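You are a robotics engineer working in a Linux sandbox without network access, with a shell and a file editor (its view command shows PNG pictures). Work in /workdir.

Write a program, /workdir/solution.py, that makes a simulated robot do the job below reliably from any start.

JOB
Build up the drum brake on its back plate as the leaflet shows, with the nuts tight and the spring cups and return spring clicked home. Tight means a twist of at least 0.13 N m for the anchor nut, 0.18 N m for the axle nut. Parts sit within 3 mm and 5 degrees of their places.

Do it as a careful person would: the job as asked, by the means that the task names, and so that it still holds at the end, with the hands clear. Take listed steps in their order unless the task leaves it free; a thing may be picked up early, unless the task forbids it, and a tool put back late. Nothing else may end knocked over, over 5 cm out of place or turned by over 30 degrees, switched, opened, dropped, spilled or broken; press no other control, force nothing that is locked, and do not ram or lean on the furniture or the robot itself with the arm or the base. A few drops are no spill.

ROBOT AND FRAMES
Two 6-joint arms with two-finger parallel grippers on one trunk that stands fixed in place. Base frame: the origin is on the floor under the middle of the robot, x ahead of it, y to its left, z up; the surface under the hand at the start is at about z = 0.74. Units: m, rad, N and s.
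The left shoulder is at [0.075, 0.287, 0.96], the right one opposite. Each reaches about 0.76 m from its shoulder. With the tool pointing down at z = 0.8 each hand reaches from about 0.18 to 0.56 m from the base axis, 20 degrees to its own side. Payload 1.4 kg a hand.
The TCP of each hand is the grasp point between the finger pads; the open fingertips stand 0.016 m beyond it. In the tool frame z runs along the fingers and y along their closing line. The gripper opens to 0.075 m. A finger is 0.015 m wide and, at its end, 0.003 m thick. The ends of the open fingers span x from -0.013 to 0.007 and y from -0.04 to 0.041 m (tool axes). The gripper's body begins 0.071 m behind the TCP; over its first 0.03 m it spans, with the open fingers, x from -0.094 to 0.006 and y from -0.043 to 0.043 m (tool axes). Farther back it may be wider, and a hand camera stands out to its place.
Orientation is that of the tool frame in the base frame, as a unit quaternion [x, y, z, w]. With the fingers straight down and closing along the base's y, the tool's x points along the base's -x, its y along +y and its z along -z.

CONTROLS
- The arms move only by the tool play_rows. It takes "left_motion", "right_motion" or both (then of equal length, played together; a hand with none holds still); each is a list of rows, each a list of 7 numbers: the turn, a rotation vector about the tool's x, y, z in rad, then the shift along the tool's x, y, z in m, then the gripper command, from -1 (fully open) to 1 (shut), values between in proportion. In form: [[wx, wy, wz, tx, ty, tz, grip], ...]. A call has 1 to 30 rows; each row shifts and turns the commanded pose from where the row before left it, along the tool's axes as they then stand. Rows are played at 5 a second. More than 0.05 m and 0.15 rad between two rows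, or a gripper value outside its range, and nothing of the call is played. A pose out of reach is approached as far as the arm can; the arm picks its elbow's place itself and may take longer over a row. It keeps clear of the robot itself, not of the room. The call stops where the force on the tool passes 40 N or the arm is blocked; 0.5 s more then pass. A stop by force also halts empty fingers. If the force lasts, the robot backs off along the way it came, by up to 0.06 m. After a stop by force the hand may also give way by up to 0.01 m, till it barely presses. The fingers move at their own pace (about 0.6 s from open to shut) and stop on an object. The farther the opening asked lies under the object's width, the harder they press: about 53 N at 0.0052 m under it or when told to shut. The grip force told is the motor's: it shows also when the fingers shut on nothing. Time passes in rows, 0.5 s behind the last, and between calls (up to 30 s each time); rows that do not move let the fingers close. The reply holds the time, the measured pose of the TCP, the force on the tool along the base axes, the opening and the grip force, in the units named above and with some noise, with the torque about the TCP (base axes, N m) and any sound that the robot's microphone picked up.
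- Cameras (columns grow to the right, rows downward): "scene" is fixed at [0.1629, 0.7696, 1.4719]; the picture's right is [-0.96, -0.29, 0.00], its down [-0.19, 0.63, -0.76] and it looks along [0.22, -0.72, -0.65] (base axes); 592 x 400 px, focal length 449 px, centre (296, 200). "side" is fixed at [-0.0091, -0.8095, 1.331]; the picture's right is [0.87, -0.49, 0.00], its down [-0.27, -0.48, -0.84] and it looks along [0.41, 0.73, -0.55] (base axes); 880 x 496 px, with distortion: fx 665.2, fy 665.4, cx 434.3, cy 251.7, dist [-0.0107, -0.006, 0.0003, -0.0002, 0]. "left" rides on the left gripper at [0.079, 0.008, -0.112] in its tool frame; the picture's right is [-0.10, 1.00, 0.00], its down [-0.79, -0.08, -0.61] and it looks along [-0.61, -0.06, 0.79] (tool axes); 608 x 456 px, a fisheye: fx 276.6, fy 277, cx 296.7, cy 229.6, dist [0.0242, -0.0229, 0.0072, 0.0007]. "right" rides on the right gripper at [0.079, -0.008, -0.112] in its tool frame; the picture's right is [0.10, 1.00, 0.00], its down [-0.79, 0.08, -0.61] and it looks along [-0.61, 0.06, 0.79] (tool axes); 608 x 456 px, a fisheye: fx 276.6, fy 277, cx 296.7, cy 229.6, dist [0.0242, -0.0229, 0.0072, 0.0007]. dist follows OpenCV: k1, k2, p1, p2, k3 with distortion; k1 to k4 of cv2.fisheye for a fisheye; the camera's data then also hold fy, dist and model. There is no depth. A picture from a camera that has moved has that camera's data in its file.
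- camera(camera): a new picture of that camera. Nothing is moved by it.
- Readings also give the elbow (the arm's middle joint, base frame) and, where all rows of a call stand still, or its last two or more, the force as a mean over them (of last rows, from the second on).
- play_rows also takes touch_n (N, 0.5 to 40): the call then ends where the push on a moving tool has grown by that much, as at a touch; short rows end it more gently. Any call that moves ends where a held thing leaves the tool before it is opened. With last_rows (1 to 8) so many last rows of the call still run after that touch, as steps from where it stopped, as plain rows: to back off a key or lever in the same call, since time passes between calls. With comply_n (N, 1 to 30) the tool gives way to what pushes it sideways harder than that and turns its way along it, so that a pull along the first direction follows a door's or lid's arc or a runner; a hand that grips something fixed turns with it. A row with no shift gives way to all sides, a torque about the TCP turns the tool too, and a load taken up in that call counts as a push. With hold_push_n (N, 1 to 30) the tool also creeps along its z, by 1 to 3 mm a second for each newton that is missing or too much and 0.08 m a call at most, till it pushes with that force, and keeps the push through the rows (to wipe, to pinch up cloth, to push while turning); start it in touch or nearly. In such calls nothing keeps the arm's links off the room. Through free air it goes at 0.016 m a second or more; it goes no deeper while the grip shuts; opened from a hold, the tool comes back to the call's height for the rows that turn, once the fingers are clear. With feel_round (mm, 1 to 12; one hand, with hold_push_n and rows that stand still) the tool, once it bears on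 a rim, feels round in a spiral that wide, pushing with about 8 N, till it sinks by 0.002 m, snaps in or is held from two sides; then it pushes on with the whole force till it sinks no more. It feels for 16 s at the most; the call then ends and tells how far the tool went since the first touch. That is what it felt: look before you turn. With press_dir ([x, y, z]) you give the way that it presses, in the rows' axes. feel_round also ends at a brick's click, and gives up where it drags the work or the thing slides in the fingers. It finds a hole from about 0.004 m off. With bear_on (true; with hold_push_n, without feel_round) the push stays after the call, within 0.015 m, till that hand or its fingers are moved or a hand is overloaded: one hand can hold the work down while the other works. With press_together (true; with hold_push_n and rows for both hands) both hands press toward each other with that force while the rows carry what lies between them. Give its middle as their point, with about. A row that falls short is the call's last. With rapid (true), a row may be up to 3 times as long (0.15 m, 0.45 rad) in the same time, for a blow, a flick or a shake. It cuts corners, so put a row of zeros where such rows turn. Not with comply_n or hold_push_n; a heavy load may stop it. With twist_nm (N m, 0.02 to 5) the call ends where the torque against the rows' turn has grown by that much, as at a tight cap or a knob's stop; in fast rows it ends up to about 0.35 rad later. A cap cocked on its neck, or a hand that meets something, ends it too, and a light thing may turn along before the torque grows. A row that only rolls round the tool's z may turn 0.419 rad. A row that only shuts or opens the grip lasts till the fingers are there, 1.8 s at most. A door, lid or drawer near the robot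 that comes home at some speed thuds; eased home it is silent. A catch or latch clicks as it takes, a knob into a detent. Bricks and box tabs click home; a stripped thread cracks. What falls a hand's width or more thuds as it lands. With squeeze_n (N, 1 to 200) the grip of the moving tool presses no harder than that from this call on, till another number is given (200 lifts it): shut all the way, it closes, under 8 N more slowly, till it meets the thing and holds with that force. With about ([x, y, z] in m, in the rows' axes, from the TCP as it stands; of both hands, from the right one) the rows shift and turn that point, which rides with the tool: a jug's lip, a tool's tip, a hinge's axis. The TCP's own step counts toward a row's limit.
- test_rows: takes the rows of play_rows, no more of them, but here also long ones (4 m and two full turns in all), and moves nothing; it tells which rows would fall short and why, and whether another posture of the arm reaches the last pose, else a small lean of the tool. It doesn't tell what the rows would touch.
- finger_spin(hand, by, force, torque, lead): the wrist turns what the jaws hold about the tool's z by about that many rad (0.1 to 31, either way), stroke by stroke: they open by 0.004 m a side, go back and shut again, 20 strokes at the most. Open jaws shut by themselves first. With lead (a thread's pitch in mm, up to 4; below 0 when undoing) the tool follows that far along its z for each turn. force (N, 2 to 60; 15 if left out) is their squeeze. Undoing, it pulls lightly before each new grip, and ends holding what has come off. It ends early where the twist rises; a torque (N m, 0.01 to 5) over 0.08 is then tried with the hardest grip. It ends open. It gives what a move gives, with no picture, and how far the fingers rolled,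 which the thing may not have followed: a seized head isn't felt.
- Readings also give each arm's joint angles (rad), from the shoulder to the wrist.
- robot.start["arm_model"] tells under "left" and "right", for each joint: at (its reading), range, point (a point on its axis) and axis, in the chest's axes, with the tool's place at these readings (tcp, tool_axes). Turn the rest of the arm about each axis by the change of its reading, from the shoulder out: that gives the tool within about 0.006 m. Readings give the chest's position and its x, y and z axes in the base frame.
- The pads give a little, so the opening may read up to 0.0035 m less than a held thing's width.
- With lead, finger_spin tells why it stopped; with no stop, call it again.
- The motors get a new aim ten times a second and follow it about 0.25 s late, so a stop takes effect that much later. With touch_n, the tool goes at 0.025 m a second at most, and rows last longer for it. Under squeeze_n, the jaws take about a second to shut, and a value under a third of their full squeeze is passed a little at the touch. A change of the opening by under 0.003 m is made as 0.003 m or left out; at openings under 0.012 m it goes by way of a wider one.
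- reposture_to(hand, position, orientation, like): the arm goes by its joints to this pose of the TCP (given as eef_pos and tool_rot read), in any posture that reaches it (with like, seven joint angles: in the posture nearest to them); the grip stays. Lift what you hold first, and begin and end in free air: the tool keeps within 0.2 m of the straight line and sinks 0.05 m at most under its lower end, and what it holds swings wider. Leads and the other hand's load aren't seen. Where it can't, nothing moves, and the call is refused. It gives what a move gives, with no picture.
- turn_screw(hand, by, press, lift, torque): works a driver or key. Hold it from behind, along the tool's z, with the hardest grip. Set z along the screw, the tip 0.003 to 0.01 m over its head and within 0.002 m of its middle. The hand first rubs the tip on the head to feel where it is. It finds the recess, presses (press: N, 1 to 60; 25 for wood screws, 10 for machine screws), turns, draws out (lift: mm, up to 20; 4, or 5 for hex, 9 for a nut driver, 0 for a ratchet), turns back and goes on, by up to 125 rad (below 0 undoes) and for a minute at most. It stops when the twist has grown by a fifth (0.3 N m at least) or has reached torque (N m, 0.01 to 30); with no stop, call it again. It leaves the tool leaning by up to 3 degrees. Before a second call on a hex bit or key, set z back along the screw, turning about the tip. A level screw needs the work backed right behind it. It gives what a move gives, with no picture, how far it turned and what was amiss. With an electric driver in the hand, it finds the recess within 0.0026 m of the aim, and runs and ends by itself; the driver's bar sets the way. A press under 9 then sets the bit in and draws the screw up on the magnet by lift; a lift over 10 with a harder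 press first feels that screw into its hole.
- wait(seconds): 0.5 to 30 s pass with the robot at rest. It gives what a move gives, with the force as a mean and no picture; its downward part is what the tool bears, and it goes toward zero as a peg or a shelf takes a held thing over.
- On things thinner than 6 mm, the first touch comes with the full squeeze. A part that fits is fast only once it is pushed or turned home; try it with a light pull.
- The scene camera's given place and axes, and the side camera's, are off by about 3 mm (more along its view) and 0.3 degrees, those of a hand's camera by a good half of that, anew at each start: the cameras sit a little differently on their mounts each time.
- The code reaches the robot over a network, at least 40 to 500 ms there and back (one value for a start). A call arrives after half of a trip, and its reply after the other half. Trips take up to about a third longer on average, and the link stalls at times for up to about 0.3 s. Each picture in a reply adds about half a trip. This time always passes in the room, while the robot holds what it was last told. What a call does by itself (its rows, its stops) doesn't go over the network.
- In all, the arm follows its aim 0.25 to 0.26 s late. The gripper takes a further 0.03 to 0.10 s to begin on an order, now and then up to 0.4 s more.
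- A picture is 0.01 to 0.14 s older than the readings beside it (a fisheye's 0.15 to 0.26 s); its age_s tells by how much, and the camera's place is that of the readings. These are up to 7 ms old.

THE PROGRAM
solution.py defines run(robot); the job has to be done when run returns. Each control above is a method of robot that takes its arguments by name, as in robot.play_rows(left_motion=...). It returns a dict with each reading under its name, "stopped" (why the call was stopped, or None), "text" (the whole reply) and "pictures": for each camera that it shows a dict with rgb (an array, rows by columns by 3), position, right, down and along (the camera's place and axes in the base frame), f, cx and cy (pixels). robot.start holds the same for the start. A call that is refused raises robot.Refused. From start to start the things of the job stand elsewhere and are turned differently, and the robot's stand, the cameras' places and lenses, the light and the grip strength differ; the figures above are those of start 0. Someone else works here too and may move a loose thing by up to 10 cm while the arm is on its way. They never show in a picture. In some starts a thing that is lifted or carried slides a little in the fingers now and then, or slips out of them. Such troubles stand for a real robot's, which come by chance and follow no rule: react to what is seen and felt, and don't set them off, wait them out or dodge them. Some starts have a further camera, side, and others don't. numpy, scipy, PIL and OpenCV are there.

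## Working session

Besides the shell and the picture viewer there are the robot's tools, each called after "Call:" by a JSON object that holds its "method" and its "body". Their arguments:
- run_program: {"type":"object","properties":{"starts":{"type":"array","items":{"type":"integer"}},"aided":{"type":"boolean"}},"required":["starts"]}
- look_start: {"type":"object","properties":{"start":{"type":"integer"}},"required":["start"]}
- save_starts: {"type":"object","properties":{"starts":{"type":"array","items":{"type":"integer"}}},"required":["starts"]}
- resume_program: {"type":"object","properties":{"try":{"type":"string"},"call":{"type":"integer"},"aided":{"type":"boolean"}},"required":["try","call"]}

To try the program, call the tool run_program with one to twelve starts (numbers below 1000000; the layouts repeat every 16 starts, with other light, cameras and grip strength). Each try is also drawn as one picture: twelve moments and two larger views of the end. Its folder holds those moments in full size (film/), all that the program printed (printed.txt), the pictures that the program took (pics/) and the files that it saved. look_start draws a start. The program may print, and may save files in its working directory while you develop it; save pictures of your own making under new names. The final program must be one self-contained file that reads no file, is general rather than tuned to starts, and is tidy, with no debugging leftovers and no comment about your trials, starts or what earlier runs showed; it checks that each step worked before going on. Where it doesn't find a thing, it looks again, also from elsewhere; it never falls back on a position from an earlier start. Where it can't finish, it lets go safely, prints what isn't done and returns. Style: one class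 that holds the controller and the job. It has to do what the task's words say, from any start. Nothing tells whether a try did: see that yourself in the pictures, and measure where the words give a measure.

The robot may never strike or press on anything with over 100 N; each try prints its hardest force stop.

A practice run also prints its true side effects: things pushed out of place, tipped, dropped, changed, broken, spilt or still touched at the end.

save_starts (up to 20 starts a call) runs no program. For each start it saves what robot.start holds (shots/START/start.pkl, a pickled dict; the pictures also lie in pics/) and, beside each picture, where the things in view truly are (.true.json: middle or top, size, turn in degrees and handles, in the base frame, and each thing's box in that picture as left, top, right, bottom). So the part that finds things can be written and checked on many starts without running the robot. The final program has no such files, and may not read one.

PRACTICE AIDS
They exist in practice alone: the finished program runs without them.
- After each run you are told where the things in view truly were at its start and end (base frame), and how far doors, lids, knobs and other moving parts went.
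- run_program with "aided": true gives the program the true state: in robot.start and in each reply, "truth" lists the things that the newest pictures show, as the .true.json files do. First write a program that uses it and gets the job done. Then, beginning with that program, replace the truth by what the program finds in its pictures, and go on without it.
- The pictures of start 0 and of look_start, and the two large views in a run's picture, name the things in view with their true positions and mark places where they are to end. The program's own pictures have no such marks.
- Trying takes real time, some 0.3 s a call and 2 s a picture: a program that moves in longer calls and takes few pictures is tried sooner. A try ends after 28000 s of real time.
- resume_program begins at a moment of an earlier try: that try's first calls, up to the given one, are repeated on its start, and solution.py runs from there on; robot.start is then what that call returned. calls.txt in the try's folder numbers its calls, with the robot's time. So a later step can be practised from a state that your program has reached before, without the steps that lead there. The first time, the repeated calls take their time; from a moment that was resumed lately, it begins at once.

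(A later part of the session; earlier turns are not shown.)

```bash
cd /workdir; cat src/30_arm.py src/40_calib.py
```

```text
    # ------------------------------------------------------------------ the arms

    @staticmethod
    def spin(axis, angles):
        """Rotation matrices about one coordinate axis."""
        i, j = (axis + 1) % 3, (axis + 2) % 3
        turn = np.zeros(np.shape(angles) + (3, 3))
        turn[..., axis, axis] = 1
        turn[..., i, i] = turn[..., j, j] = np.cos(angles)
        turn[..., j, i] = np.sin(angles)
        turn[..., i, j] = -np.sin(angles)
        return turn

    @staticmethod
    def frames(positions, turns):
        poses = np.zeros(np.broadcast_shapes(np.shape(positions)[:-1], turns.shape[:-2]) + (4, 4))
        poses[..., :3, :3], poses[..., :3, 3], poses[..., 3, 3] = turns, positions, 1
        return poses

    def tool_turn(self, heading, tilt):
        """The tool's axes with the fingers leaning from straight down toward a heading, and closing level."""
        return self.spin(2, heading) @ self.spin(1, -np.asarray(tilt)) @ DOWN

    @staticmethod
    def heading(pose):
        return np.arctan2(-pose[..., 0, 1], pose[..., 1, 1])

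    @staticmethod
    def tilt(pose):
        return np.arctan2(-pose[..., 2, 0], -pose[..., 2, 2])

    def linkage(self, hand, joints):
        """The tool's pose, the elbow and the two wrist points for joint angles."""
        q = np.moveaxis(joints, -1, 0)
        yaw = hand.base[:3, :3] @ self.spin(2, hand.side * q[0])
        forearm = yaw @ self.spin(1, q[1] + q[2] - np.pi / 2)
        wrist = yaw @ self.spin(1, q[1] + q[2] + q[3] - np.pi)
        elbow = hand.base[:3, 3] + yaw @ [0.02, 0, 0] + yaw @ self.spin(1, q[1]) @ [0, 0, 0.264]
        pitch_point = elbow + forearm @ [0.245, 0, 0.06]
        roll_point = pitch_point + wrist @ [0, 0, -0.074]
        turn = wrist @ self.spin(0, hand.side * (np.pi / 2 - q[4])) @ self.spin(2, -hand.side * q[5]) @ DOWN
        return self.frames(roll_point + turn @ WRIST_TO_TCP, turn), elbow, pitch_point, roll_point

    def forward(self, hand, joints):
        return self.linkage(hand, joints)[0]

    def solve(self, hand, poses):
        """Joint angles for tool poses; a pose out of reach gives a stretched arm, which is past a limit."""
        poses = self.inverse(hand.base) @ poses
        wrist = poses[..., :3, 3] - poses[..., :3, :3] @ WRIST_TO_TCP
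        yaw = np.arctan2(wrist[..., 1], wrist[..., 0])
        rest = self.spin(2, -yaw) @ poses[..., :3, :3] @ DOWN
        pitch = np.arctan2(rest[..., 0, 2], rest[..., 2, 2])
        lean = -np.arcsin(np.clip(rest[..., 1, 2], -1, 1))
        roll = np.arctan2(rest[..., 1, 0], rest[..., 1, 1])
        out = np.hypot(wrist[..., 0], wrist[..., 1]) - 0.02 + 0.074 * np.sin(pitch)
        up = wrist[..., 2] + 0.074 * np.cos(pitch)
        upper, fore = 0.264, np.hypot(0.245, 0.06)
        bend = np.arccos(np.clip((out ** 2 + up ** 2 - upper ** 2 - fore ** 2) / (2 * upper * fore), -1, 1))
        lift = np.arctan2(out, up) - np.arctan2(fore * np.sin(bend), upper + fore * np.cos(bend))
        elbow = bend + np.arctan2(0.06, 0.245)
        return np.stack([hand.side * yaw, lift, elbow, pitch - lift - elbow + np.pi, np.pi / 2 - hand.side * lean,
                         -hand.side * roll], -1)

    def strain_for(self, hand, joints, point, force, torque=0.0):
        """How far the joints' commands must lead for a point of the tool to push with a force and twist about the upright."""
        here, moved = self.forward(hand, joints), self.forward(hand, joints + np.eye(6) * 1e-5)
        shifts, turns = (moved - here)[:, :3] @ np.r_[point, 1], moved[:, 1, :3] @ here[0, :3] - here[1, :3] @ here[0, :3]
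        return (shifts @ force + turns * torque) / 1e-5 / STIFFNESS

    @staticmethod
    def slack(joints):
        """How far, in rad, joint angles stay inside their limits."""
        return np.minimum(joints - JOINT_LOW, JOINT_HIGH - joints).min(-1)

    @staticmethod
    def joint_error(model, joints, lag=0.0):
        """True minus read joint angles: offset, a share that grows with the angle, and backlash."""
        return model[:6] + model[6:12] * (joints - JOINT_MIDDLE) + model[12:18] * lag

    def set_model(self, hand, model):
        """Takes over an arm's errors: those of its joints, and a shift and tilt about the posture where it was trued."""
        hand.model, hand.base = model, self.frame(hand.shoulder)
        home, bent = self.forward(hand, JOINT_HOME + [np.zeros(6), model[:6]])[:, :3, 3]
        hand.base = self.frame(home + model[18:21], (*model[21:], 0)) @ self.frame(hand.shoulder - bent)

    def true_joints(self, hand):
        return hand.joints + self.joint_error(hand.model, hand.joints, hand.lag) + hand.local

    def tool_pose(self, hand):
        return self.forward(hand, self.true_joints(hand))

    def aim_for(self, hand, joints):
        """The readings at which the arm truly has these joint angles."""
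        return joints - self.joint_error(hand.model, joints - hand.model[:6]) - hand.local

    def make_hand(self, name):
        mount = self.frame(CAMERA_MOUNT[name][:3], CAMERA_MOUNT[name][3:])
        side = -8 * SIDE[name]
        balls = [(x, y, -77, 14) for x in np.linspace(-81, -8, 5) for y in (-30, -10, 10, 30)]
        balls += [(1, y, z, 4.5) for y in np.linspace(-39, 39, 9) for z in (-68, -86)]
        balls += [(x, y, -68, 4.5) for x in np.linspace(-90, -9, 9) for y in (-39, 39)]
        balls += [(-44, 0, z, 32) for z in (-105, -128, -150, -175)] + [(x, side, -124, 4.5) for x in np.linspace(-10, 70, 11)]
        balls += [(87, side, -122, 14)] + [(87 + x, side + y, z - 122, 6) for x, z in ((11, -2), (2, 11)) for y in (-8, 8)]
        return Record(name=name, side=SIDE[name], shoulder=SHOULDER[name], base=self.frame(SHOULDER[name]),
                      balls=np.array(balls) * MM, given_mount=mount, mount=mount, model=np.zeros(len(ARM_MEAN)),
                      local=np.zeros(6), joints=None, command=None, lag=np.zeros(6),
                      opening=FULL_OPENING, width=FULL_OPENING, held=None, grip=None, grasp=None, hold=0.0)

    def take_reply(self, reply, lost=()):
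        """Keeps the readings of a reply; the hands in lost no longer know their commanded pose."""
        self.reply = reply
        self.listen(reply)
        for hand in self.hands:
            position, turn = reply[hand.name + "_eef_pos"], Rotation.from_quat(reply[hand.name + "_tool_rot"]).as_matrix()
            hand.joints = self.solve(hand, hand.base @ self.frame(position - hand.shoulder, turn))
            hand.width = reply[hand.name + "_grip_width"]
            if hand.command is None or any(hand is other for other in lost):
                hand.command = hand.joints
            hand.lag = np.clip((hand.command - hand.joints) / PLAY, -1, 1)

    def listen(self, reply):
        """Notes whether a clip was last heard to snap home or to pop off."""
        for sound in re.findall(r"snap|click|pop", " ".join(re.findall(r"heard:.*", reply["text"]))):
            self.snapped = sound != "pop"
            self.note("HEARD", sound)  #dev

    def play(self, *tracks, **options):
        """Plays (hand, commanded joint angles per row) tracks together; tells whether they ran to their end."""
        tracks = [(hand, self.within_row_limits(hand, path)) for hand, path in tracks]
        count = max(len(path) for _, path in tracks)
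        for first in range(0, count, 30):
            motions = {}
            for hand, path in tracks:
                path = np.array([hand.command] + [path[min(i, len(path) - 1)] for i in range(first, min(first + 30, count))])
                poses = self.forward(hand, path)
                steps = [self.twist(self.inverse(a) @ b) for a, b in zip(poses, poses[1:])]
                grip = 1 - 2 * hand.opening / FULL_OPENING
                motions[hand.name + "_motion"] = [np.r_[step[3:], step[:3], grip].round(7).tolist() for step in steps]
                hand.command = path[-1]
            reply = self.robot.play_rows(**motions, **options)
            self.take_reply(reply, [hand for hand, _ in tracks if reply["stopped"]])
            if "out of reach" in reply["text"]: self.note("REACH", re.findall(r"out of reach.*", reply["text"])[0][40:150])  #dev
            if reply["stopped"]:
                self.note("stopped", reply["stopped"])  #dev
                return False
        return True

    def spaced(self, hand, corners, pace=1.0):
        """Rows along straight joint moves through the corners, at a share of the top pace."""
        dense = np.vstack([corners[:1]] + [np.linspace(a, b, 21)[1:] for a, b in zip(corners, corners[1:])])
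        poses = self.forward(hand, dense)
        shifts = np.linalg.norm(np.diff(poses[:, :3, 3], axis=0), axis=1) / 0.042
        turns = np.linalg.norm(np.diff(poses[:, :3, :3], axis=0), axis=(1, 2)) / np.sqrt(2) / 0.125
        bends = np.abs(np.diff(dense, axis=0)).max(1) / 0.16
        way = np.r_[0, np.cumsum(np.maximum.reduce([shifts, turns, bends]) / pace + 1e-9)]
        marks = np.linspace(0, way[-1], int(np.ceil(way[-1])) + 1)[1:]
        return np.stack([np.interp(marks, way, column) for column in dense.T], 1)

    @staticmethod
    def shaken(rows, first, last):
        """The rows with a dither on top, whose size (in dead bands) goes from first to last, and a plain row to end."""
        beats = np.arange(len(rows)) // 2
        size = np.linspace(first, last, beats[-1] + 1)[beats] * (-1.0) ** beats
        return np.vstack([rows + size[:, None] * DITHER, rows[-1:]])

    def settle(self, hand, pose, tolerance=2.5 * MM, lead=None):
        """Goes to a pose in free air and shakes the friction out of the joints, again if it rests too far off."""
        goal = self.aim_for(hand, self.solve(hand, pose))
        lead = self.spaced(hand, [hand.command, goal], 0.5) if lead is None else lead
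        for size in (1.45, 1.35, 1.35, 1.6):
            if not self.play((hand, np.vstack([lead, self.shaken(np.tile(goal, (14, 1)), size, 0.65)]))):
                return
            hand.command = goal + 0.6 * (hand.joints - goal)
            hand.lag, lead = (hand.command - hand.joints) / PLAY, goal[None]
            miss = self.carry(self.tool_pose(hand), PAD) - self.carry(pose, PAD)
            self.note("settle", hand.name, (hand.joints - goal) / DEG, miss / MM)  #dev
            if np.linalg.norm(miss * [1, 1, 0.7]) < tolerance:
                return

    def set_opening(self, hand, opening, **options):
        hand.opening = float(np.clip(opening, 0, FULL_OPENING))
        self.play((hand, [hand.command]), **options)

    def finger_balls(self, opening):
        """Balls (x, y, z, radius) in the tool frame that fill the fingers."""
        balls = []
        for z in (14.5, 11.5, 8, 4, -1, -7, -14, -23, -34, -46, -57):
            low, high, thick = (np.interp(-z, -FINGER[:, 0], FINGER[:, k]) for k in (1, 2, 3))
            for x in np.linspace(low + thick / 2, min(high, 6) - thick / 2, int((high - low) / (thick * 0.7 + 1)) + 1):
                balls += [(x, side * (opening / MM + thick) / 2, z, thick / 2) for side in (1, -1)]
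        return np.array(balls) * MM

    def look(self, hand):
        """A picture from a hand's camera, with the pose that the arm's model gives it and the gripper masked out."""
        reply = self.robot.camera(camera=hand.name)
        self.listen(reply)
        view = self.make_view(reply["pictures"][hand.name])
        view.hand, view.joints, view.lag, view.width = hand, hand.joints, hand.lag, hand.width
        view.pose = self.tool_pose(hand) @ hand.mount
        view.lit = view.free.copy()
        self.mask_gripper(view)
        self.keep(view)  #dev
        return view

    def mask_gripper(self, view):
        back = self.inverse(view.hand.mount)
        corners = np.array([[(x, y, z) for x in (low, high) for y in (-0.5, thick)] for z, low, high, thick in FINGER]) * MM
        pieces = [(corners[k:k + 2].reshape(-1, 3) + [0, view.width / 2, 0]) * [1, side, 1]
                  for k in range(len(FINGER) - 1) for side in (1, -1)]
        grid = np.meshgrid(np.linspace(-0.095, 0.012, 5), np.linspace(-0.05, 0.05, 7), (-0.06, -0.2))
        mask = np.zeros_like(view.lit)
        for piece in (*pieces, np.stack(grid, -1).reshape(-1, 3)):
            pixels = self.lens_project(view.lens, self.carry(back, piece))
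            cv2.fillPoly(mask, [cv2.convexHull(np.round(pixels).astype(np.int32))], 1)
        view.free, view.fields = view.lit & (1 - cv2.dilate(mask, np.ones((5, 5)))), None

    # ------------------------------------------------------------------ calibration

    def calibrate_mount(self, hand, views):
        """Finds where the camera sits from the outlines of the open fingers."""
        lines = [(np.array(line) + [0, FULL_OPENING / 2 / MM, 0]) * [1, side, 1] for line in FINGER_LINES for side in (1, -1)]
        fingers = Record(shape=self.rods(*[(0, line) for line in lines]), pose=np.eye(4))
        bare = [Record(rgb=view.rgb, lens=view.lens, pose=hand.given_mount, free=view.lit, fields=None) for view in views]
        found = self.fit([fingers], bare, np.eye(4), np.r_[np.full(3, 2 * MM), np.zeros(3)], (5, 3, 2, 1.2, 1))
        self.note("mount", hand.name, found.state[:3] / MM, found.score)  #dev
        if found.score > 0.2:
            hand.mount = self.inverse(found.move) @ hand.given_mount

    def search_plane(self, view, shape, pose, offsets, span):
        """Moves a shape over a level plane, by each offset and then a span of pixels; gives the best fit."""
        trials = []
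        for offset in offsets:
            body = Record(shape=shape, pose=self.frame((*offset[:2], 0)) @ pose @ self.frame(turn=(0, 0, offset[2])))
            edges = self.visible_edges(view, [body])
            if len(edges.points) > 20:
                score, shift = self.best_shifts(view, edges, span)[0]
                axes = self.frame(body.pose[:3, 3])
                body.pose[:2, 3] += np.linalg.lstsq(self.edge_slopes(view, edges, axes)[:, :2], edges.normals @ shift)[0]
                trials.append((score, body))
        fits = []
        for _, body in sorted(trials, key=lambda trial: -trial[0])[:4]:
            found = self.fit([body], [view], self.frame(body.pose[:3, 3]), np.array([0.01, 0.01, 0.001, 0, 0, 0.02]), (4, 3, 2, 1.2))
            fits.append((found.score * found.amount, found.move @ body.pose))
        return max(fits, key=lambda entry: entry[0], default=(0, pose))

    def find_plate(self):
        """Places the back plate roughly from the fixed camera."""
        view = self.make_view(self.robot.camera(camera="scene")["pictures"]["scene"])
        offsets = [(x, y, 0) for x in np.arange(0.3, 0.76, 0.05) for y in np.arange(-0.25, 0.26, 0.05)]
        score, self.plate.pose = self.search_plane(view, self.plate.shape, self.frame((0, 0, TABLE_GUESS + PLATE_HEIGHT)), offsets, 16)
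        self.plate.pose[:3, :3] = np.eye(3)
        self.plate_guess, self.surroundings.pose = self.plate.pose[:3, 3].copy(), self.plate.pose.copy()
        self.note("plate", score, self.plate_guess)  #dev

    def sight_plate(self, view, span=0, others=(), boards=(), least=0.18):
        """Fits a view's pose to the plate and what is mounted on it; a good fit is kept for the arm's model."""
        bodies = [self.plate, *self.mounted, *boards]
        edges = self.visible_edges(view, bodies, others)
        if edges.weights.sum() < 120:
            return None
        pose, starts = view.pose, [np.zeros(6)]
        if span:
            peaks = []
            for roll in np.arange(-(span // 15), span // 15 + 1) * 2.5 * DEG:
                view.pose = pose @ self.frame(turn=(0, 0, -roll))
                for score, shift in self.best_shifts(view, self.visible_edges(view, bodies, others), span, 3):
                    peaks.append((score, np.r_[0, 0, 0, -shift[1] / view.lens.fy, shift[0] / view.lens.fx, roll]))
            view.pose, starts = pose, [start for _, start in sorted(peaks, key=lambda peak: -peak[0])[:1 + span // 8]]
        spread = np.repeat([2 * MM + span * 0.15 * MM, (0.4 + span * 0.08) * DEG], 3)
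        reaches = (6, 4, 3, 2, 1.2, 0.8) if span else (2.5, 1.5, 1, 0.8)
        found = max((self.fit(bodies, [view], pose, spread, reaches, others, start) for start in starts), key=lambda fit: fit.score)
        self.note("sight", view.hand.name, found.score, found.amount, found.state[:3] / MM, found.state[3:] / DEG)  #dev
        if found.score < least:
            return None
        scatter = np.linalg.inv(found.information + np.eye(6)) + np.diag(np.repeat([0.4 * MM, 0.08 * DEG], 3) ** 2)
        return Record(hand=view.hand, joints=view.joints, lag=view.lag, information=found.information, score=found.score,
                      camera=self.inverse(self.plate.pose) @ self.inverse(found.move) @ pose,
                      whiten=np.linalg.cholesky(np.linalg.inv(scatter)).T)

    def calibrate_arms(self, sightings, free_plate):
        """Fits both arms' joint errors, and if asked the plate's place, to sightings of the plate."""
        now = np.r_[self.plate.pose[:3, 3], self.twist(self.plate.pose)[5]]
        mean = np.r_[ARM_MEAN, ARM_MEAN, np.r_[self.plate_guess, 0] if free_plate else now]
        spread = np.r_[ARM_SPREAD, ARM_SPREAD, np.array([0.008, 0.008, 0.003, 0.05]) * (1 if free_plate else 1e-4)]

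        def misfits(scaled):
            values, rows = mean + scaled * spread, []
            self.plate.pose = self.frame(values[-4:-1], (0, 0, values[-1]))
            for hand, model in zip(self.hands, values[:-4].reshape(2, -1)):
                self.set_model(hand, model)
                own = [sighting for sighting in sightings if sighting.hand is hand]
                if own:
                    joints, lag = np.array([s.joints for s in own]), np.array([s.lag for s in own])
                    cameras = self.forward(hand, joints + self.joint_error(model, joints, lag)) @ hand.mount
                    gaps = np.linalg.inv(self.plate.pose @ np.array([s.camera for s in own])) @ cameras
                    gaps = np.c_[gaps[:, :3, 3], Rotation.from_matrix(gaps[:, :3, :3]).as_rotvec()]
                    rows.append(np.einsum("nij,nj->ni", np.array([s.whiten for s in own]), gaps))
            return np.vstack(rows).ravel()

        scaled = (np.r_[self.hands[0].model, self.hands[1].model, now] - mean) / spread
        misfit = misfits(scaled)
        for _ in range(3):
            slopes = np.array([misfits(scaled + step) - misfit for step in np.eye(len(scaled)) * 1e-4]).T / 1e-4
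            weights = np.ones(len(misfit))
            for _ in range(6):
                step = -np.linalg.solve(slopes.T @ (slopes * weights[:, None]) + np.eye(len(scaled)),
                                        slopes.T @ (weights * misfit) + scaled)
                weights = np.repeat(1 / (1 + ((misfit + slopes @ step).reshape(-1, 6) ** 2).sum(1) / 20), 6)
            scaled = scaled + step
            misfit = misfits(scaled)
        self.chi = np.median(20 / weights - 20)  #dev
        self.note("calibrated", len(sightings), self.chi, self.twist(self.plate.pose)[[0, 1, 2, 5]], *[hand.model[:6] / DEG for hand in self.hands])  #dev

    def repose(self, view):
        """Gives an earlier view the pose that the arm's present model gives it."""
        hand = view.hand
        view.pose = self.forward(hand, view.joints + self.joint_error(hand.model, view.joints, view.lag)) @ hand.mount

    def calibrate(self, views):
        """Calibrates both arms from views, the one with most of the plate in it first."""
        for view in views:
            self.repose(view)
        views = sorted(views, key=lambda view: -self.visible_edges(view, [self.plate]).weights.sum())
        for spans in ((60, 30, 20, 12), (8,)):
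            sightings = []
            for view in views:
                self.repose(view)
                known = sum(sighting.hand is view.hand for sighting in sightings)
                sighting = self.sight_plate(view, spans[min(known, len(spans) - 1)])
                view.fields = None
                if sighting:
                    sightings.append(sighting)
                    if len(spans) > 1:
                        self.calibrate_arms(sightings, True)
            if sightings:
                self.calibrate_arms(sightings, True)
        self.sightings = sightings
        for view in views:
            self.repose(view)
```

```bash
cd /workdir; cat src/50_move.py
```

```text
    # ------------------------------------------------------------------ moving clear of things

    def table_height(self):
        return self.plate.pose[2, 3] - PLATE_HEIGHT

    def obstacles(self, *but):
        stand = Record(shape=self.shapes["stand"], pose=self.plate.pose)
        return [body for body in (self.plate, stand, self.surroundings, *self.boards, *self.mounted, *self.loose)
                if not any(body is other for other in but)]

    def arm_balls(self, hand, joints, opening, load=None):
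        """Balls that fill a hand, its forearm and what it holds: centres per posture, radii, and which are fingers."""
        fingers = self.finger_balls(opening)
        balls = np.vstack([fingers, hand.balls] + ([] if load is None else [load]))
        pose, elbow, pitch_point, roll_point = self.linkage(hand, joints)
        centres = balls[:, :3] @ np.swapaxes(pose[..., :3, :3], -1, -2) + pose[..., None, :3, 3]
        outward = pitch_point - hand.shoulder
        across = np.cross(UP, outward) / np.linalg.norm(outward[..., :2], axis=-1, keepdims=True)
        motor = roll_point + np.cross(across, roll_point - pitch_point)
        links = np.stack([motor, pitch_point] + [elbow + (pitch_point - elbow) * share for share in (0, 0.25, 0.5, 0.75)], -2)
        radii = np.r_[balls[:, 3], 0.045, np.full(5, 0.055)]
        return np.concatenate([centres, links], -2), radii, np.arange(len(radii)) < len(fingers)

    def gaps(self, hand, joints, opening, bodies, load=None, limit=0.03, alone=False):
        """Per posture and ball, the room left to the table, the bodies, the trunk and the other arm."""
        centres, radii, fingers = self.arm_balls(hand, joints, opening, load)
        room = np.empty(centres.shape[:-1])
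        for group, largest in ((radii <= 0.02, 0.02), (radii > 0.02, 0.055)):
            room[..., group] = self.distance(bodies, centres[..., group, :], limit + largest)
        room = np.minimum(room, centres[..., 2] - self.table_height())
        for front, side, top in TRUNK:
            room = np.minimum(room, np.linalg.norm(np.maximum(np.abs(centres) - [front, side, top], 0), axis=-1))
        room = np.minimum(room, np.linalg.norm(centres - hand.shoulder + UP * 0.02, axis=-1) - 0.09)
        other = self.other(hand)
        theirs, their_radii, _ = self.arm_balls(other, self.true_joints(other), other.opening)
        large = their_radii > 0.006
        if not alone and np.linalg.norm(centres[..., -6:, None, :] - theirs[-6:], axis=-1).min() < 0.45:
            for centre, radius in zip(theirs[large], their_radii[large]):
                room = np.minimum(room, np.linalg.norm(centres - centre, axis=-1) - radius - 0.02)
        return np.minimum(room - radii, limit), fingers

    def other(self, hand):
        return self.hands[hand is self.hands[0]]

    def load_balls(self, hand):
        """Small balls along the outlines of what the hand holds, in the tool frame."""
        if hand.held is None:
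            return None
        balls = hand.held.shape.balls
        balls = balls[::max(1, len(balls) // 90)]
        return np.c_[self.carry(hand.grip, balls[:, :3]), balls[:, 3]]

    def raised(self, hand, pose, rise):
        """Joint angles along a way up from a pose that draws back toward the shoulder where reach runs out."""
        back = (hand.shoulder - pose[:3, 3]) * [1, 1, 0]
        steps = np.arange(0, 0.2, 0.004)[:, None] * back / np.linalg.norm(back)
        way = []
        for height in np.linspace(0, rise, int(rise / 0.02) + 2):
            joints = self.solve(hand, self.frames(pose[:3, 3] + UP * height + steps, pose[:3, :3]))
            way.append(joints[np.argmax(np.minimum(self.slack(joints), 0.1)) if height else 0])
        return np.array(way)

    def route(self, hand, pose):
        """Rows of true joint angles to a pose: up, across and down, as low as leaves room."""
        start, bodies, load = self.tool_pose(hand), self.obstacles(), self.load_balls(hand)
        best = None
        for level in (0, *np.arange(0.84, 1.05, 0.03)):
            up, down = (self.raised(hand, end, max(level - end[2, 3], 0)) for end in (start, pose))
            across = np.linspace(up[-1], down[-1], 25)
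            room = self.gaps(hand, np.vstack([up, across, down[::-1]]), hand.opening, bodies, load)[0].min(1)
            ends = np.r_[room[:len(up)] - min(room[0] - 0.003, 0.012), room[-len(down):] - min(room[-1] - 0.003, 0.012)]
            travelled = np.linalg.norm(np.diff(self.forward(hand, across)[:, :3], axis=0) * [0.1, 0.1, 0.1, 1], axis=(1, 2)).sum()
            merit = min(room[len(up):-len(down)].min() - min(0.025, 0.004 + 0.3 * travelled), ends.min())
            if best is None or merit > best[0] + 0.001:
                best = merit, up, down
            if merit >= 0:
                break
        merit, up, down = best
        self.note("route", hand.name, merit / MM, level)  #dev
        legs = [(up, 0.45), (np.array([up[-1], down[-1]]), 1.0), (down[::-1], 0.45)]
        rows = [self.spaced(hand, corners, pace) for corners, pace in legs if np.abs(corners[0] - corners[-1]).max() > 1e-4]
        return np.vstack([*rows, down[:1]])

    def led(self, hand, rows):
        """Commands for rows of true joint angles, each joint led by its dead band in the way that it moves."""
        aims = self.aim_for(hand, rows)
        speed = np.diff(np.vstack([hand.joints, aims]), axis=0)
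        lead, leads = np.clip((hand.command - hand.joints) / PLAY, -1, 1), []
        for step in speed:
            lead = np.clip(lead + step / (0.3 * DEG), -0.9, 0.9)
            leads.append(lead * PLAY)
        return aims + leads

    def within_row_limits(self, hand, rows):
        """The rows, with more put between those that lie too far apart."""
        rows = np.vstack([hand.command, rows])
        while True:
            poses = self.forward(hand, rows)
            shifts = np.linalg.norm(np.diff(poses[:, :3, 3], axis=0), axis=1) / 0.048
            turns = np.linalg.norm(np.diff(poses[:, :3, :3], axis=0), axis=(1, 2)) / np.sqrt(2) / 0.143
            counts = np.maximum(shifts, turns).astype(int) + 1
            if counts.max() == 1:
                return rows[1:]
            rows = np.vstack([rows[:1]] + [np.linspace(a, b, count + 1)[1:] for a, b, count in zip(rows, rows[1:], counts)])

    def glide(self, *tracks):
        """Plays (hand, true joint angles per row) tracks through free air.

        What the hands then lag by beyond their dead bands is load or drift, and is taken into their commands."""
        self.play(*[(hand, self.led(hand, np.vstack([rows] + [rows[-1:]] * 2))) for hand, rows in tracks])
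        for hand, _ in tracks:
            hand.command = hand.joints + hand.lag * PLAY

    def travel(self, hand, pose, exact=True):
        """Goes to a pose by a free way; exactly, or within a few millimetres."""
        hand.local = np.zeros(6)
        rows = self.route(hand, pose)
        if exact:
            self.settle(hand, pose, lead=self.led(hand, rows))
        else:
            self.glide((hand, rows))

    def open_to(self, hand, opening):
        """Has the fingers take an opening with their next move, after rising as far as that needs."""
        for _ in range(3):
            room, fingers = self.gaps(hand, self.true_joints(hand)[None], opening, self.obstacles())
            if opening != hand.opening and room[0, fingers].min() < 5 * MM:
                self.rise(hand, 0.03)
        hand.opening = opening

    def stance(self, hand, x, out, z, heading, tilt):
        """A tool pose given for either hand alike: out and heading count toward the hand's own side."""
        return self.frame((x, -hand.side * out, z), self.tool_turn(-hand.side * heading * DEG, tilt * DEG))

    def move_both(self, poses):
        """Moves both hands at once, high over the table."""
        tracks = []
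        for hand, pose in zip(self.hands, poses):
            hand.local = np.zeros(6)
            rows = self.spaced(hand, np.array([self.true_joints(hand), self.solve(hand, pose)]))
            tracks.append((hand, np.vstack([rows, rows[-1:]])))
        self.glide(*tracks)

    def park(self, hand):
        pose = self.stance(hand, *PARKED)
        if np.linalg.norm(self.tool_pose(hand)[:3, 3] - pose[:3, 3]) > 0.04:
            self.travel(hand, pose, exact=False)

    def survey(self):
        """Pictures of the whole table from both hands, which keep apart by going round in opposite senses."""
        views = []
        for number, stances in enumerate(zip(SURVEY, SURVEY[::-1])):
            for hand in self.hands:
                hand.opening = FULL_OPENING if number < 3 else 0.0
            self.move_both([self.stance(hand, *stance) for hand, stance in zip(self.hands, stances)])
            views += [self.look(hand) for hand in self.hands]
        return views

    def get_bearings(self):
        """Finds the plate and calibrates the cameras and arms; gives the views of the table."""
        self.move_both([self.stance(hand, *PARKED) for hand in self.hands])
        self.find_plate()
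        views = self.survey()
        for hand in self.hands:
            self.calibrate_mount(hand, [view for view in views if view.hand is hand and view.width > FULL_OPENING - MM])
        for view in views:
            self.mask_gripper(view)
        self.calibrate(views)
        self.move_both([self.stance(hand, *PARKED) for hand in self.hands])
        for hand in self.hands:
            views += self.circle_plate(hand)
            self.park(hand)
        self.calibrate_arms(self.sightings, True)
        for view in views:
            self.repose(view)
        return views

    def circle_plate(self, hand):
        """Close views of the plate from several sides."""
        centre, views = self.plate.pose[:3, 3], []
        bearing = np.arctan2(*(centre - hand.shoulder)[1::-1])
        for turn, tilt in ((-50, 20), (0, 40), (0, 5), (50, 20)):
            heading = bearing + turn * DEG
            backs = np.arange(0.0, 0.2, 0.01)[:, None] * [np.cos(bearing), np.sin(bearing), 0]
            poses = self.frames(centre + UP * 0.135 - backs, self.tool_turn(heading, tilt * DEG))
            reachable = np.flatnonzero(self.slack(self.solve(hand, poses)) > 0.12)
            if len(reachable):
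                self.travel(hand, poses[reachable[0]])
                views.append(self.look(hand))
                sighting = self.sight_plate(views[-1], 10)
                views[-1].fields = None
                self.sightings += [sighting] if sighting else []
        return views
```

```bash
cd /workdir; cat src/60_find.py
```

```text
    # ------------------------------------------------------------------ finding the parts

    def body(self, kind, pose):
        return Record(kind=kind, shape=self.shapes[kind], pose=pose, score=0.0, seen=False, odds={})

    def middle(self, body):
        return self.carry(body.pose, body.shape.centre)

    def lowest(self, body):
        return (self.carry(body.pose, body.shape.balls[:, :3])[:, 2] - body.shape.balls[:, 3]).min()

    def laid(self, kind, turn, spot, floor):
        """A part with that turn and its middle over a spot, standing on a level floor."""
        body = self.body(kind, self.frame(turn=turn))
        body.pose[:3, 3] = np.r_[spot[:2] - self.middle(body)[:2], floor - self.lowest(body)]
        return body

    def rest_turns(self, kind, step, tilts=None):
        """The turns in which a part may lie, a step of yaw (degrees) apart."""
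        traits, turns = KINDS[kind], []
        for tilt in [tilt for tilt in tilts or traits.rests if tilt <= 90 or not traits.reversible]:
            span = (180 if traits.reversible and tilt == 90 else 360) if tilt % 180 else 360 / (traits.order or 360)
            turns += [self.spin(2, yaw * DEG) @ self.spin(1, tilt * DEG) for yaw in np.arange(0, span - 0.1, step)]
        return turns

    def clearest(self, views, body, count):
        """The views that show most of a body, and largest."""
        points, others = self.carry(body.pose, body.shape.balls[::len(body.shape.balls) // 16, :3]), self.obstacles(body)
        ranked = []
        for view in views:
            sight = view.pose[:3, 3] - self.middle(body)
            if np.linalg.norm(sight) < 0.55:
                seen = self.sample(view.free, self.project(view, points), cv2.INTER_NEAREST) > 0
                seen[seen] = ~self.hidden(others, points[seen] + UP * 2 * MM, view.pose[:3, 3]) if seen.any() else []
                if seen.mean() > 0.4:
                    ranked.append((seen.mean() ** 2 * sight[2] / np.linalg.norm(sight) ** 3, view))
        return [view for _, view in sorted(ranked, key=lambda entry: -entry[0])[:count]]

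    def refine(self, body, views, shift, rise, tilt, yaw, reaches, others=()):
        """Fits a body's pose to views, within the given spreads."""
        found = self.fit([body], views, self.frame(self.middle(body)), np.array([shift, shift, rise, tilt, tilt, yaw]), reaches, others)
        body.pose, body.score, body.amount = found.move @ body.pose, found.score, found.amount
        return body

    def edge_maps(self, views):
        """The edges of the views laid on level planes, 10 mm apart, as maps of edge direction."""
        x0, x1, y0, y1 = WORK_AREA
        size = round((x1 - x0) / MAP_CELL), round((y1 - y0) / MAP_CELL)
        maps, cover = np.zeros((7, *size, 2), np.float32), np.full(size, 0.2, np.float32)
        coarse = np.stack(np.meshgrid(np.linspace(x0, x1, 70), np.linspace(y0, y1, 130), [self.table_height()], indexing="ij"), -1)[:, :, 0]
        for view in views:
            eye, field = view.pose[:3, 3], self.edge_fields(view).direction
            view.fields = None
            rows, columns = np.nonzero(np.hypot(field[..., 0], field[..., 1]) > 0.3)
            strength = field[rows, columns, 0] + 1j * field[rows, columns, 1]
            pixels, normal = np.c_[columns, rows].astype(float), np.angle(strength) / 2
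            rays, next_rays = (self.sight_lines(view, at) for at in (pixels, pixels + np.c_[np.sin(normal), -np.cos(normal)]))
            steep = rays[:, 2] < -0.5
            slopes, next_slopes = (ray[steep, :2] / -ray[steep, 2:] for ray in (rays, next_rays))
            step = (next_slopes - slopes) @ [1, 1j]
            votes = np.abs(strength[steep]) * step ** 2 / np.abs(step) * rays[steep, 2] ** 4
            for level, layer in enumerate(maps):
                drop = eye[2] - self.table_height() - level * 10 * MM
                cells = np.round((eye[:2] + slopes * drop - [x0, y0]) / MAP_CELL).astype(int)
                inside = np.all((cells >= 0) & (cells < size), axis=1)
                np.add.at(layer, tuple(cells[inside].T), np.c_[votes.real, votes.imag][inside] * drop / MAP_CELL)
            cosine = (eye - coarse)[..., 2] / np.linalg.norm(eye - coarse, axis=-1)
            seen = self.sample(view.free, self.project(view, coarse), cv2.INTER_NEAREST) * (cosine > 0.5) * cosine ** 4
            cover += cv2.resize(seen, size[::-1])
        return [np.clip(cv2.GaussianBlur(layer, (0, 0), 1.3) / cover[..., None], -0.5, 0.5) for layer in maps]

    def sweep(self, maps, bodies, count, allowed=None):
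        """Slides each of the bodies over the edge maps; gives those that match best, moved to their places."""
        x0, _, y0, _ = WORK_AREA
        best, which = np.full(maps[0].shape[:2], -1.0, np.float32), np.zeros(maps[0].shape[:2], int)
        for number, body in enumerate(bodies):
            middle = self.middle(body)
            points, directions, _ = self.contour(body, middle + UP * 50)
            shown = ~self.hidden([body], points, middle + UP * 50) & (np.abs(directions[:, 2]) < 0.5)
            votes = (directions[:, :2] @ [1, 1j]) ** 2 / shown.sum()
            cells = np.round((points - middle)[:, :2] / MAP_CELL).astype(int)
            levels = np.clip(np.round((points[:, 2] - self.table_height()) / (10 * MM)), 0, 6).astype(int)
            half, total = np.abs(cells).max(0), 0
            for level in np.flatnonzero(np.bincount(levels[shown]) > 0.15 * shown.sum()):
                kernel, chosen = np.zeros((*(2 * half + 1), 2), np.float32), shown & (levels == level)
                np.add.at(kernel, tuple((cells[chosen] + half).T), np.c_[votes.real, votes.imag][chosen])
                total = total + cv2.matchTemplate(np.pad(maps[level], [half[[0, 0]], half[[1, 1]], (0, 0)]), kernel, cv2.TM_CCORR)
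            which[total > best] = number
            best = np.maximum(best, total)
        peaks = np.argwhere(best >= cv2.dilate(best, np.ones((9, 9))))
        peaks = [peak for peak in peaks[np.argsort(-best[tuple(peaks.T)])] if allowed is None or allowed(peak * MAP_CELL + [x0, y0])]
        found = []
        for peak in peaks[:count]:
            body = bodies[which[tuple(peak)]]
            found.append(self.body(body.kind, self.frame((*(peak * MAP_CELL + [x0, y0] - self.middle(body)[:2]), 0)) @ body.pose))
        return found

    def find_boards(self, views, maps):
        """Places the two boards, and has the arms' models agree with them."""
        self.boards = []
        for side, kind in zip(SIDES, ("left board", "right board")):
            trials = [self.laid(kind, (0, 0, yaw * DEG), np.zeros(2), self.table_height()) for yaw in np.arange(-12, 12.1, 1.5)]
            trials = self.sweep(maps, trials, 3, lambda spot: 0.2 < side * (spot[1] - self.plate.pose[1, 3]) < 0.4)
            for trial in trials:
                self.refine(trial, self.clearest(views, trial, 5), 5 * MM, 0.01 * MM, 0, 0.02, (4, 3, 2, 1.2))
            self.boards.append(max(trials, key=lambda trial: trial.score - 3 * abs((trial.pose - self.plate.pose)[0, 3])))
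            self.note("board", self.boards[-1].score, self.twist(self.inverse(self.plate.pose) @ self.boards[-1].pose) * 1000)  #dev
            self.forget_fields(views)
        for _ in range(2):
            sightings = [self.sight_plate(view, 4, boards=self.boards) for view in views]
            self.sightings = [sighting for sighting in sightings if sighting]
            self.forget_fields(views)
            self.calibrate_arms(self.sightings, False)
            for view in views:
                self.repose(view)
            for board in self.boards:
                self.refine(board, self.clearest(views, board, 7), 5 * MM, 0.01 * MM, 0, 0.02, (2, 1.2))
                self.forget_fields(views)
                self.note("board", board.score, self.twist(self.inverse(self.plate.pose) @ board.pose) * 1000)  #dev
        self.anchor(views)

    def anchor(self, views):
        """Corrects the views' poses by the plate and the boards in them."""
        for view in views:
            sighting = self.sight_plate(view, boards=self.boards)
            view.pose, view.fields = self.plate.pose @ sighting.camera if sighting else view.pose, None

    @staticmethod
    def forget_fields(views):
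        for view in views:
            view.fields = None

    def find_large(self, kind, views, maps):
        """Fits of a large part at the likeliest places for it, best first."""
        fits = []
        for floor in {"link": (1.2,), "camshaft": (0, 1)}.get(kind, (0.7,)):
            trials = [self.laid(kind, turn, np.zeros(2), self.table_height() + floor * BOARD_HEIGHT) for turn in self.rest_turns(kind, 5)]
            for body in self.sweep(maps, trials, 5, self.open_ground):
                chosen = self.clearest(views, body, 4)
                if chosen:
                    for reaches in ((7, 5, 3), (3, 2, 1.2, 0.8)):
                        self.refine(body, chosen, 8 * MM, 10 * MM, 0.08, 0.08, reaches, self.obstacles())
                    fits.append(body)
                    self.note("large", kind, self.middle(body), body.score)  #dev
                self.forget_fields(views)
        return sorted(fits, key=lambda body: -body.score)

    def open_ground(self, spot):
        """Whether a spot lies clear of the plate's stand and the leaflet."""
        point = np.r_[spot[:2], self.table_height() + 0.01]
        return np.linalg.norm(point - self.plate.pose[:3, 3]) > 0.11 and self.distance([self.surroundings], point[None])[0] > 5 * MM

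    def find_return_spring(self, views):
        """Fits of the return spring, in each way that it may lie, to the red streaks in the views; best first."""
        streaks, fits = [], []
        for view in views:
            red, green, blue = np.moveaxis(cv2.GaussianBlur(view.rgb, (0, 0), 0.8) + 4.0, -1, 0)
            mask = ((red > 1.6 * np.maximum(green, blue)) & (red > 50) & (view.free > 0)).astype(np.uint8)
            count, labels, stats, _ = cv2.connectedComponentsWithStats(cv2.morphologyEx(mask, cv2.MORPH_OPEN, np.ones((4, 4))))
            for label in 1 + np.flatnonzero(stats[1:, cv2.CC_STAT_AREA] > 150):
                rays, eye = self.sight_lines(view, np.argwhere(labels == label)[:, ::-1]), view.pose[:3, 3]
                points = eye + rays * (self.table_height() + 0.015 - eye[2]) / np.minimum(rays[:, 2:], -0.1)
                axes = np.linalg.eigh(np.cov(points[:, :2].T))[1].T[::-1]
                low, high = np.percentile(points[:, :2] @ axes.T, (1, 99), axis=0)
                if 0.05 < (high - low)[0] < 0.17 and (high - low)[1] < 0.03 and rays[:, 2].mean() < -0.6:
                    spot = np.r_[(low + high) / 2 @ axes, points[0, 2]]
                    whole = np.exp(-((high - low)[0] / 0.015 - 5.6) ** 2) + 0.3
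                    streaks.append((-rays[:, 2].mean() * whole / np.linalg.norm(spot - eye), view, spot, np.arctan2(*axes[0, ::-1])))
        for _, view, spot, bearing in sorted(streaks, key=lambda streak: -streak[0])[:2]:
            for roll in np.arange(0, 360, 45) * DEG:
                body = self.body("return spring", self.frame(spot, self.spin(2, bearing + np.pi / 2) @ self.spin(1, roll)))
                self.snap(body, view, 0.012)
                self.refine(body, [view], 4 * MM, 8 * MM, 0.1, 0.1, (3, 2, 1.2), self.obstacles())
                chosen = [view] + self.clearest([other for other in views if other is not view], body, 3)
                fits.append(self.triangulate(body, chosen, self.obstacles(), 0.15))
                self.note("large", "spring", self.middle(body), roll / DEG, np.arccos(body.pose[2, 2]) / DEG, body.score)  #dev
            self.forget_fields(views)
        return sorted(fits, key=lambda body: -body.score)

    def snap(self, body, view, span, ways=(X, Y, 0.4 * Z)):
        """Shifts a body within a span, along the ways by their length, to where it matches a view best; gives how well."""
        edges, middle = self.visible_edges(view, [body]), self.middle(body)
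        if edges.weights.sum() < 8:
            return 0.0
        match, shift = self.best_shifts(view, edges, span * view.lens.fx / np.linalg.norm(middle - view.pose[:3, 3]))[0]
        slopes = (self.project(view, middle + np.multiply(ways, MM)) - self.project(view, middle)).T / MM
        body.pose[:3, 3] += np.linalg.pinv(slopes, 0.2) @ shift @ np.array(ways)
        return match / (edges.weights.sum() + 10)

    def colour_match(self, body, view):
        """What a brass or blue part's score gains by filling just the patch of its colour in a view."""
        sign = {"brass": -1, "blue": 0.7}.get(KINDS[body.kind].colour)
        pixels = self.project(view, self.carry(body.pose, body.shape.balls[:, :3]))
        low, high = np.maximum(pixels.min(0) - 20, 0).astype(int), np.maximum(pixels.max(0) + 20, 0).astype(int)
        window = np.s_[low[1]:high[1], low[0]:high[0]]
        model = cv2.erode(self.silhouettes(view, [body]), np.ones((5, 5)))[window] & view.free[window]
        if sign is None or model.sum() < 40:
            return 0.0
        red, _, blue = np.moveaxis(np.log(view.rgb[window] + 15.0), -1, 0)
        tint = sign * (blue - red)
        coloured = (tint > np.median(tint[view.free[window] > model]) + 0.22) & (view.free[window] > 0)
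        _, labels = cv2.connectedComponents(coloured.astype(np.uint8))
        patch = np.argwhere(np.isin(labels, labels[(model > 0) & coloured]))[:, ::-1]
        hulls = [cv2.fillPoly(np.zeros_like(model), [cv2.convexHull(points.astype(np.int32))], 1) if len(points) else 0 * model
                 for points in (patch, np.argwhere(model)[:, ::-1])]
        return 0.6 * max((hulls[0] & hulls[1]).sum() / (hulls[0] | hulls[1]).sum() - 0.6, 0)

    def colour_near(self, view, spot):
        rings = np.vstack([self.arc(radius) for radius in (2.5, 5, 7.5)]) * MM
        red, green, blue = self.sample(view.rgb, self.project(view, spot + np.c_[rings, np.zeros(len(rings))])).T + 4.0
        shares = {"red": np.mean(red > 1.65 * np.maximum(green, blue)), "blue": np.mean(blue > 1.45 * red),
                  "brass": np.mean((blue < 0.42 * red) & (green > 0.6 * red)), "grey": 0.2}
        return max(shares, key=shares.get)

    def blobs(self, views, known):
        """Places where something small, and not yet known, stands out from its ground; the plainest first."""
        x0, x1, y0, y1 = WORK_AREA
        grid = np.stack(np.meshgrid(np.arange(x0, x1, MAP_CELL), np.arange(y0, y1, MAP_CELL), [0.0], indexing="ij"), -1)[:, :, 0]
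        grid[..., 2] = self.floor_under(grid, [self.plate, *self.boards, *self.mounted]) + 7 * MM
        total, cover = np.zeros(grid.shape[:2]), np.zeros(grid.shape[:2])
        for view in views:
            eye = view.pose[:3, 3]
            cosine = (eye - grid)[..., 2] / np.linalg.norm(eye - grid, axis=-1)
            seen = cosine > 0.62
            pixels = self.project(view, grid[seen])
            size = int(0.024 * view.lens.fx / (eye[2] - self.table_height())) * 2 + 1
            red, green, blue = np.moveaxis(np.log(cv2.GaussianBlur(view.rgb, (0, 0), 0.8) + 10.0), -1, 0)
            tint, light = (np.clip(image, 0, 255).astype(np.uint8) for image in ((blue - red) * 80 + 160, green * 70 - 150))
            odd = np.maximum(np.abs(tint - cv2.medianBlur(tint, size).astype(np.float32)) - 5,
                             0.6 * (light - cv2.medianBlur(light, size).astype(np.float32)) - 10)
            weight = np.zeros(seen.shape)
            weight[seen] = self.sample(view.free & (1 - self.silhouettes(view, known)), pixels, cv2.INTER_NEAREST)
            weight *= cosine ** 5 / (eye[2] - self.table_height()) ** 2
            total[seen] += weight[seen] * self.sample(np.clip(odd / 20, 0, 1), pixels)
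            cover += weight
        odd = cv2.GaussianBlur(total / (cover + 0.5), (0, 0), 2.2)
        odd -= cv2.GaussianBlur(odd, (0, 0), 5) * 0.7
        self.odd = odd  #dev
        peaks = (odd >= cv2.dilate(odd, np.ones((7, 7)))) & (odd > BLOB_FLOOR)
        peaks[peaks] = self.distance([self.surroundings], grid[peaks]) > 5 * MM
        order = np.argsort(-odd[peaks])
        return list(zip(odd[peaks][order], grid[peaks][order]))

    def floor_under(self, points, bodies, stands=False):
        """The height of the table, or of the bodies' broad level faces or even their low stands, under each point."""
        floor = np.full(points.shape[:-1], self.table_height())
        for body in bodies:
            for prism in body.shape.prisms:
                if prism.radius > 0.06 and prism.high - prism.low < 0.013 or stands and prism.high < 0.01:
                    over = self.outline_distance(prism, self.carry(self.inverse(body.pose), points * [1, 1, 0] + UP * body.pose[2, 3])) < 0
                    floor[over] = np.maximum(floor[over], body.pose[2, 3] + prism.high)
        return floor

    def silhouettes(self, view, bodies):
        """A mask of the bodies in a view, with a thin margin, but without the broad faces that things may lie on."""
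        mask = np.zeros_like(view.free)
        for body in bodies:
            loose = any(body is other for other in self.loose)
            patches = [] if body.shape.prisms else [ball[:3] + ball[3] * np.vstack([np.eye(3), -np.eye(3)]) for ball in body.shape.balls]
            for prism in body.shape.prisms:
                if loose or prism.radius < 0.06:
                    low, high = (np.c_[prism.loops[0], np.full(len(prism.loops[0]), level)] for level in (prism.low, prism.high))
                    patches += [high, *np.stack([low, high, np.roll(high, 1, 0), np.roll(low, 1, 0)], 1)]
            if patches:
                pixels = self.project(view, self.carry(body.pose, np.vstack(patches))).round().astype(np.int32)
                for patch in np.split(pixels, np.cumsum([len(patch) for patch in patches])[:-1]):
                    cv2.fillPoly(mask, [patch if body.shape.prisms else cv2.convexHull(patch)], 1)
        return cv2.dilate(mask, np.ones((5, 5)))

    def guesses(self, view, spot, kinds, tilts=None):
        """For the likeliest kinds and ways of lying, the best match near a spot in one view."""
        trials, best = [], {}
        for kind in kinds:
            span = max(0.008, 0.4 * (self.shapes[kind].high - self.shapes[kind].low).max())
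            for turn in self.rest_turns(kind, 30 if tilts else 15 if KINDS[kind].order else 22.5, tilts):
                body = self.grounded(self.laid(kind, turn, spot, 0))
                body.pose[:3, 3] += self.along_sight(view, spot, self.middle(body)[2]) - self.middle(body)
                trials.append((self.snap(body, view, span), (kind, round(turn[2, 2], 1)), body))
        for _, manner, body in sorted(trials, key=lambda trial: -trial[0]):
            best.setdefault(manner, body)
        for body in best.values():
            body.pose[:3, 3] += self.along_sight(view, self.middle(body), self.middle(self.grounded(body))[2]) - self.middle(body)
        return list(best.values())[:6]

    @staticmethod
    def along_sight(view, point, height):
        sight = point - view.pose[:3, 3]
        return point + sight * (height - point[2]) / sight[2]

    def triangulate(self, body, views, others, tilt=0.03):
        """Slides a body along the first view's line of sight to where the other views bear it out."""
        middle = self.middle(body)
        places = np.array([self.along_sight(views[0], middle, middle[2] + rise) for rise in np.arange(-0.016, 0.0161, 0.001)])
        support = np.zeros(len(places))
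        for view in views[1:]:
            edges = self.visible_edges(view, [body], others)
            if len(edges.points):
                support += self.edge_support(view, edges, self.project(view, places) - self.project(view, middle), 1.0) @ edges.weights
        if support.max() > 0:
            body.pose = self.frame(places[np.argmax(support)] - middle) @ body.pose
        return self.refine(body, views, 3 * MM, 4 * MM, tilt, 0.1, (2, 1.2, 0.8), others)

    def find_small(self, views, spot, kinds):
        """Rival fits of small parts near a spot, best first."""
        chosen, known = self.clearest(views, self.laid("cup", np.eye(3), spot, spot[2] - 7 * MM), 4), self.obstacles()
        if not chosen:
            return []
        colour = self.colour_near(chosen[0], spot)
        rivals = [self.refine(body, chosen[:1], 3 * MM, 3 * MM, 0.03, 0.2, (2, 1.2, 0.8), known)
                  for body in self.guesses(chosen[0], spot, [kind for kind in kinds if KINDS[kind].colour == colour])]
        rivals = [self.triangulate(body, chosen, known) for body in rivals if body.score + self.colour_match(body, chosen[0]) > 0.12]
        for body in rivals:
            body.score += self.colour_match(body, chosen[0])
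        return sorted(rivals, key=lambda body: -body.score)
```

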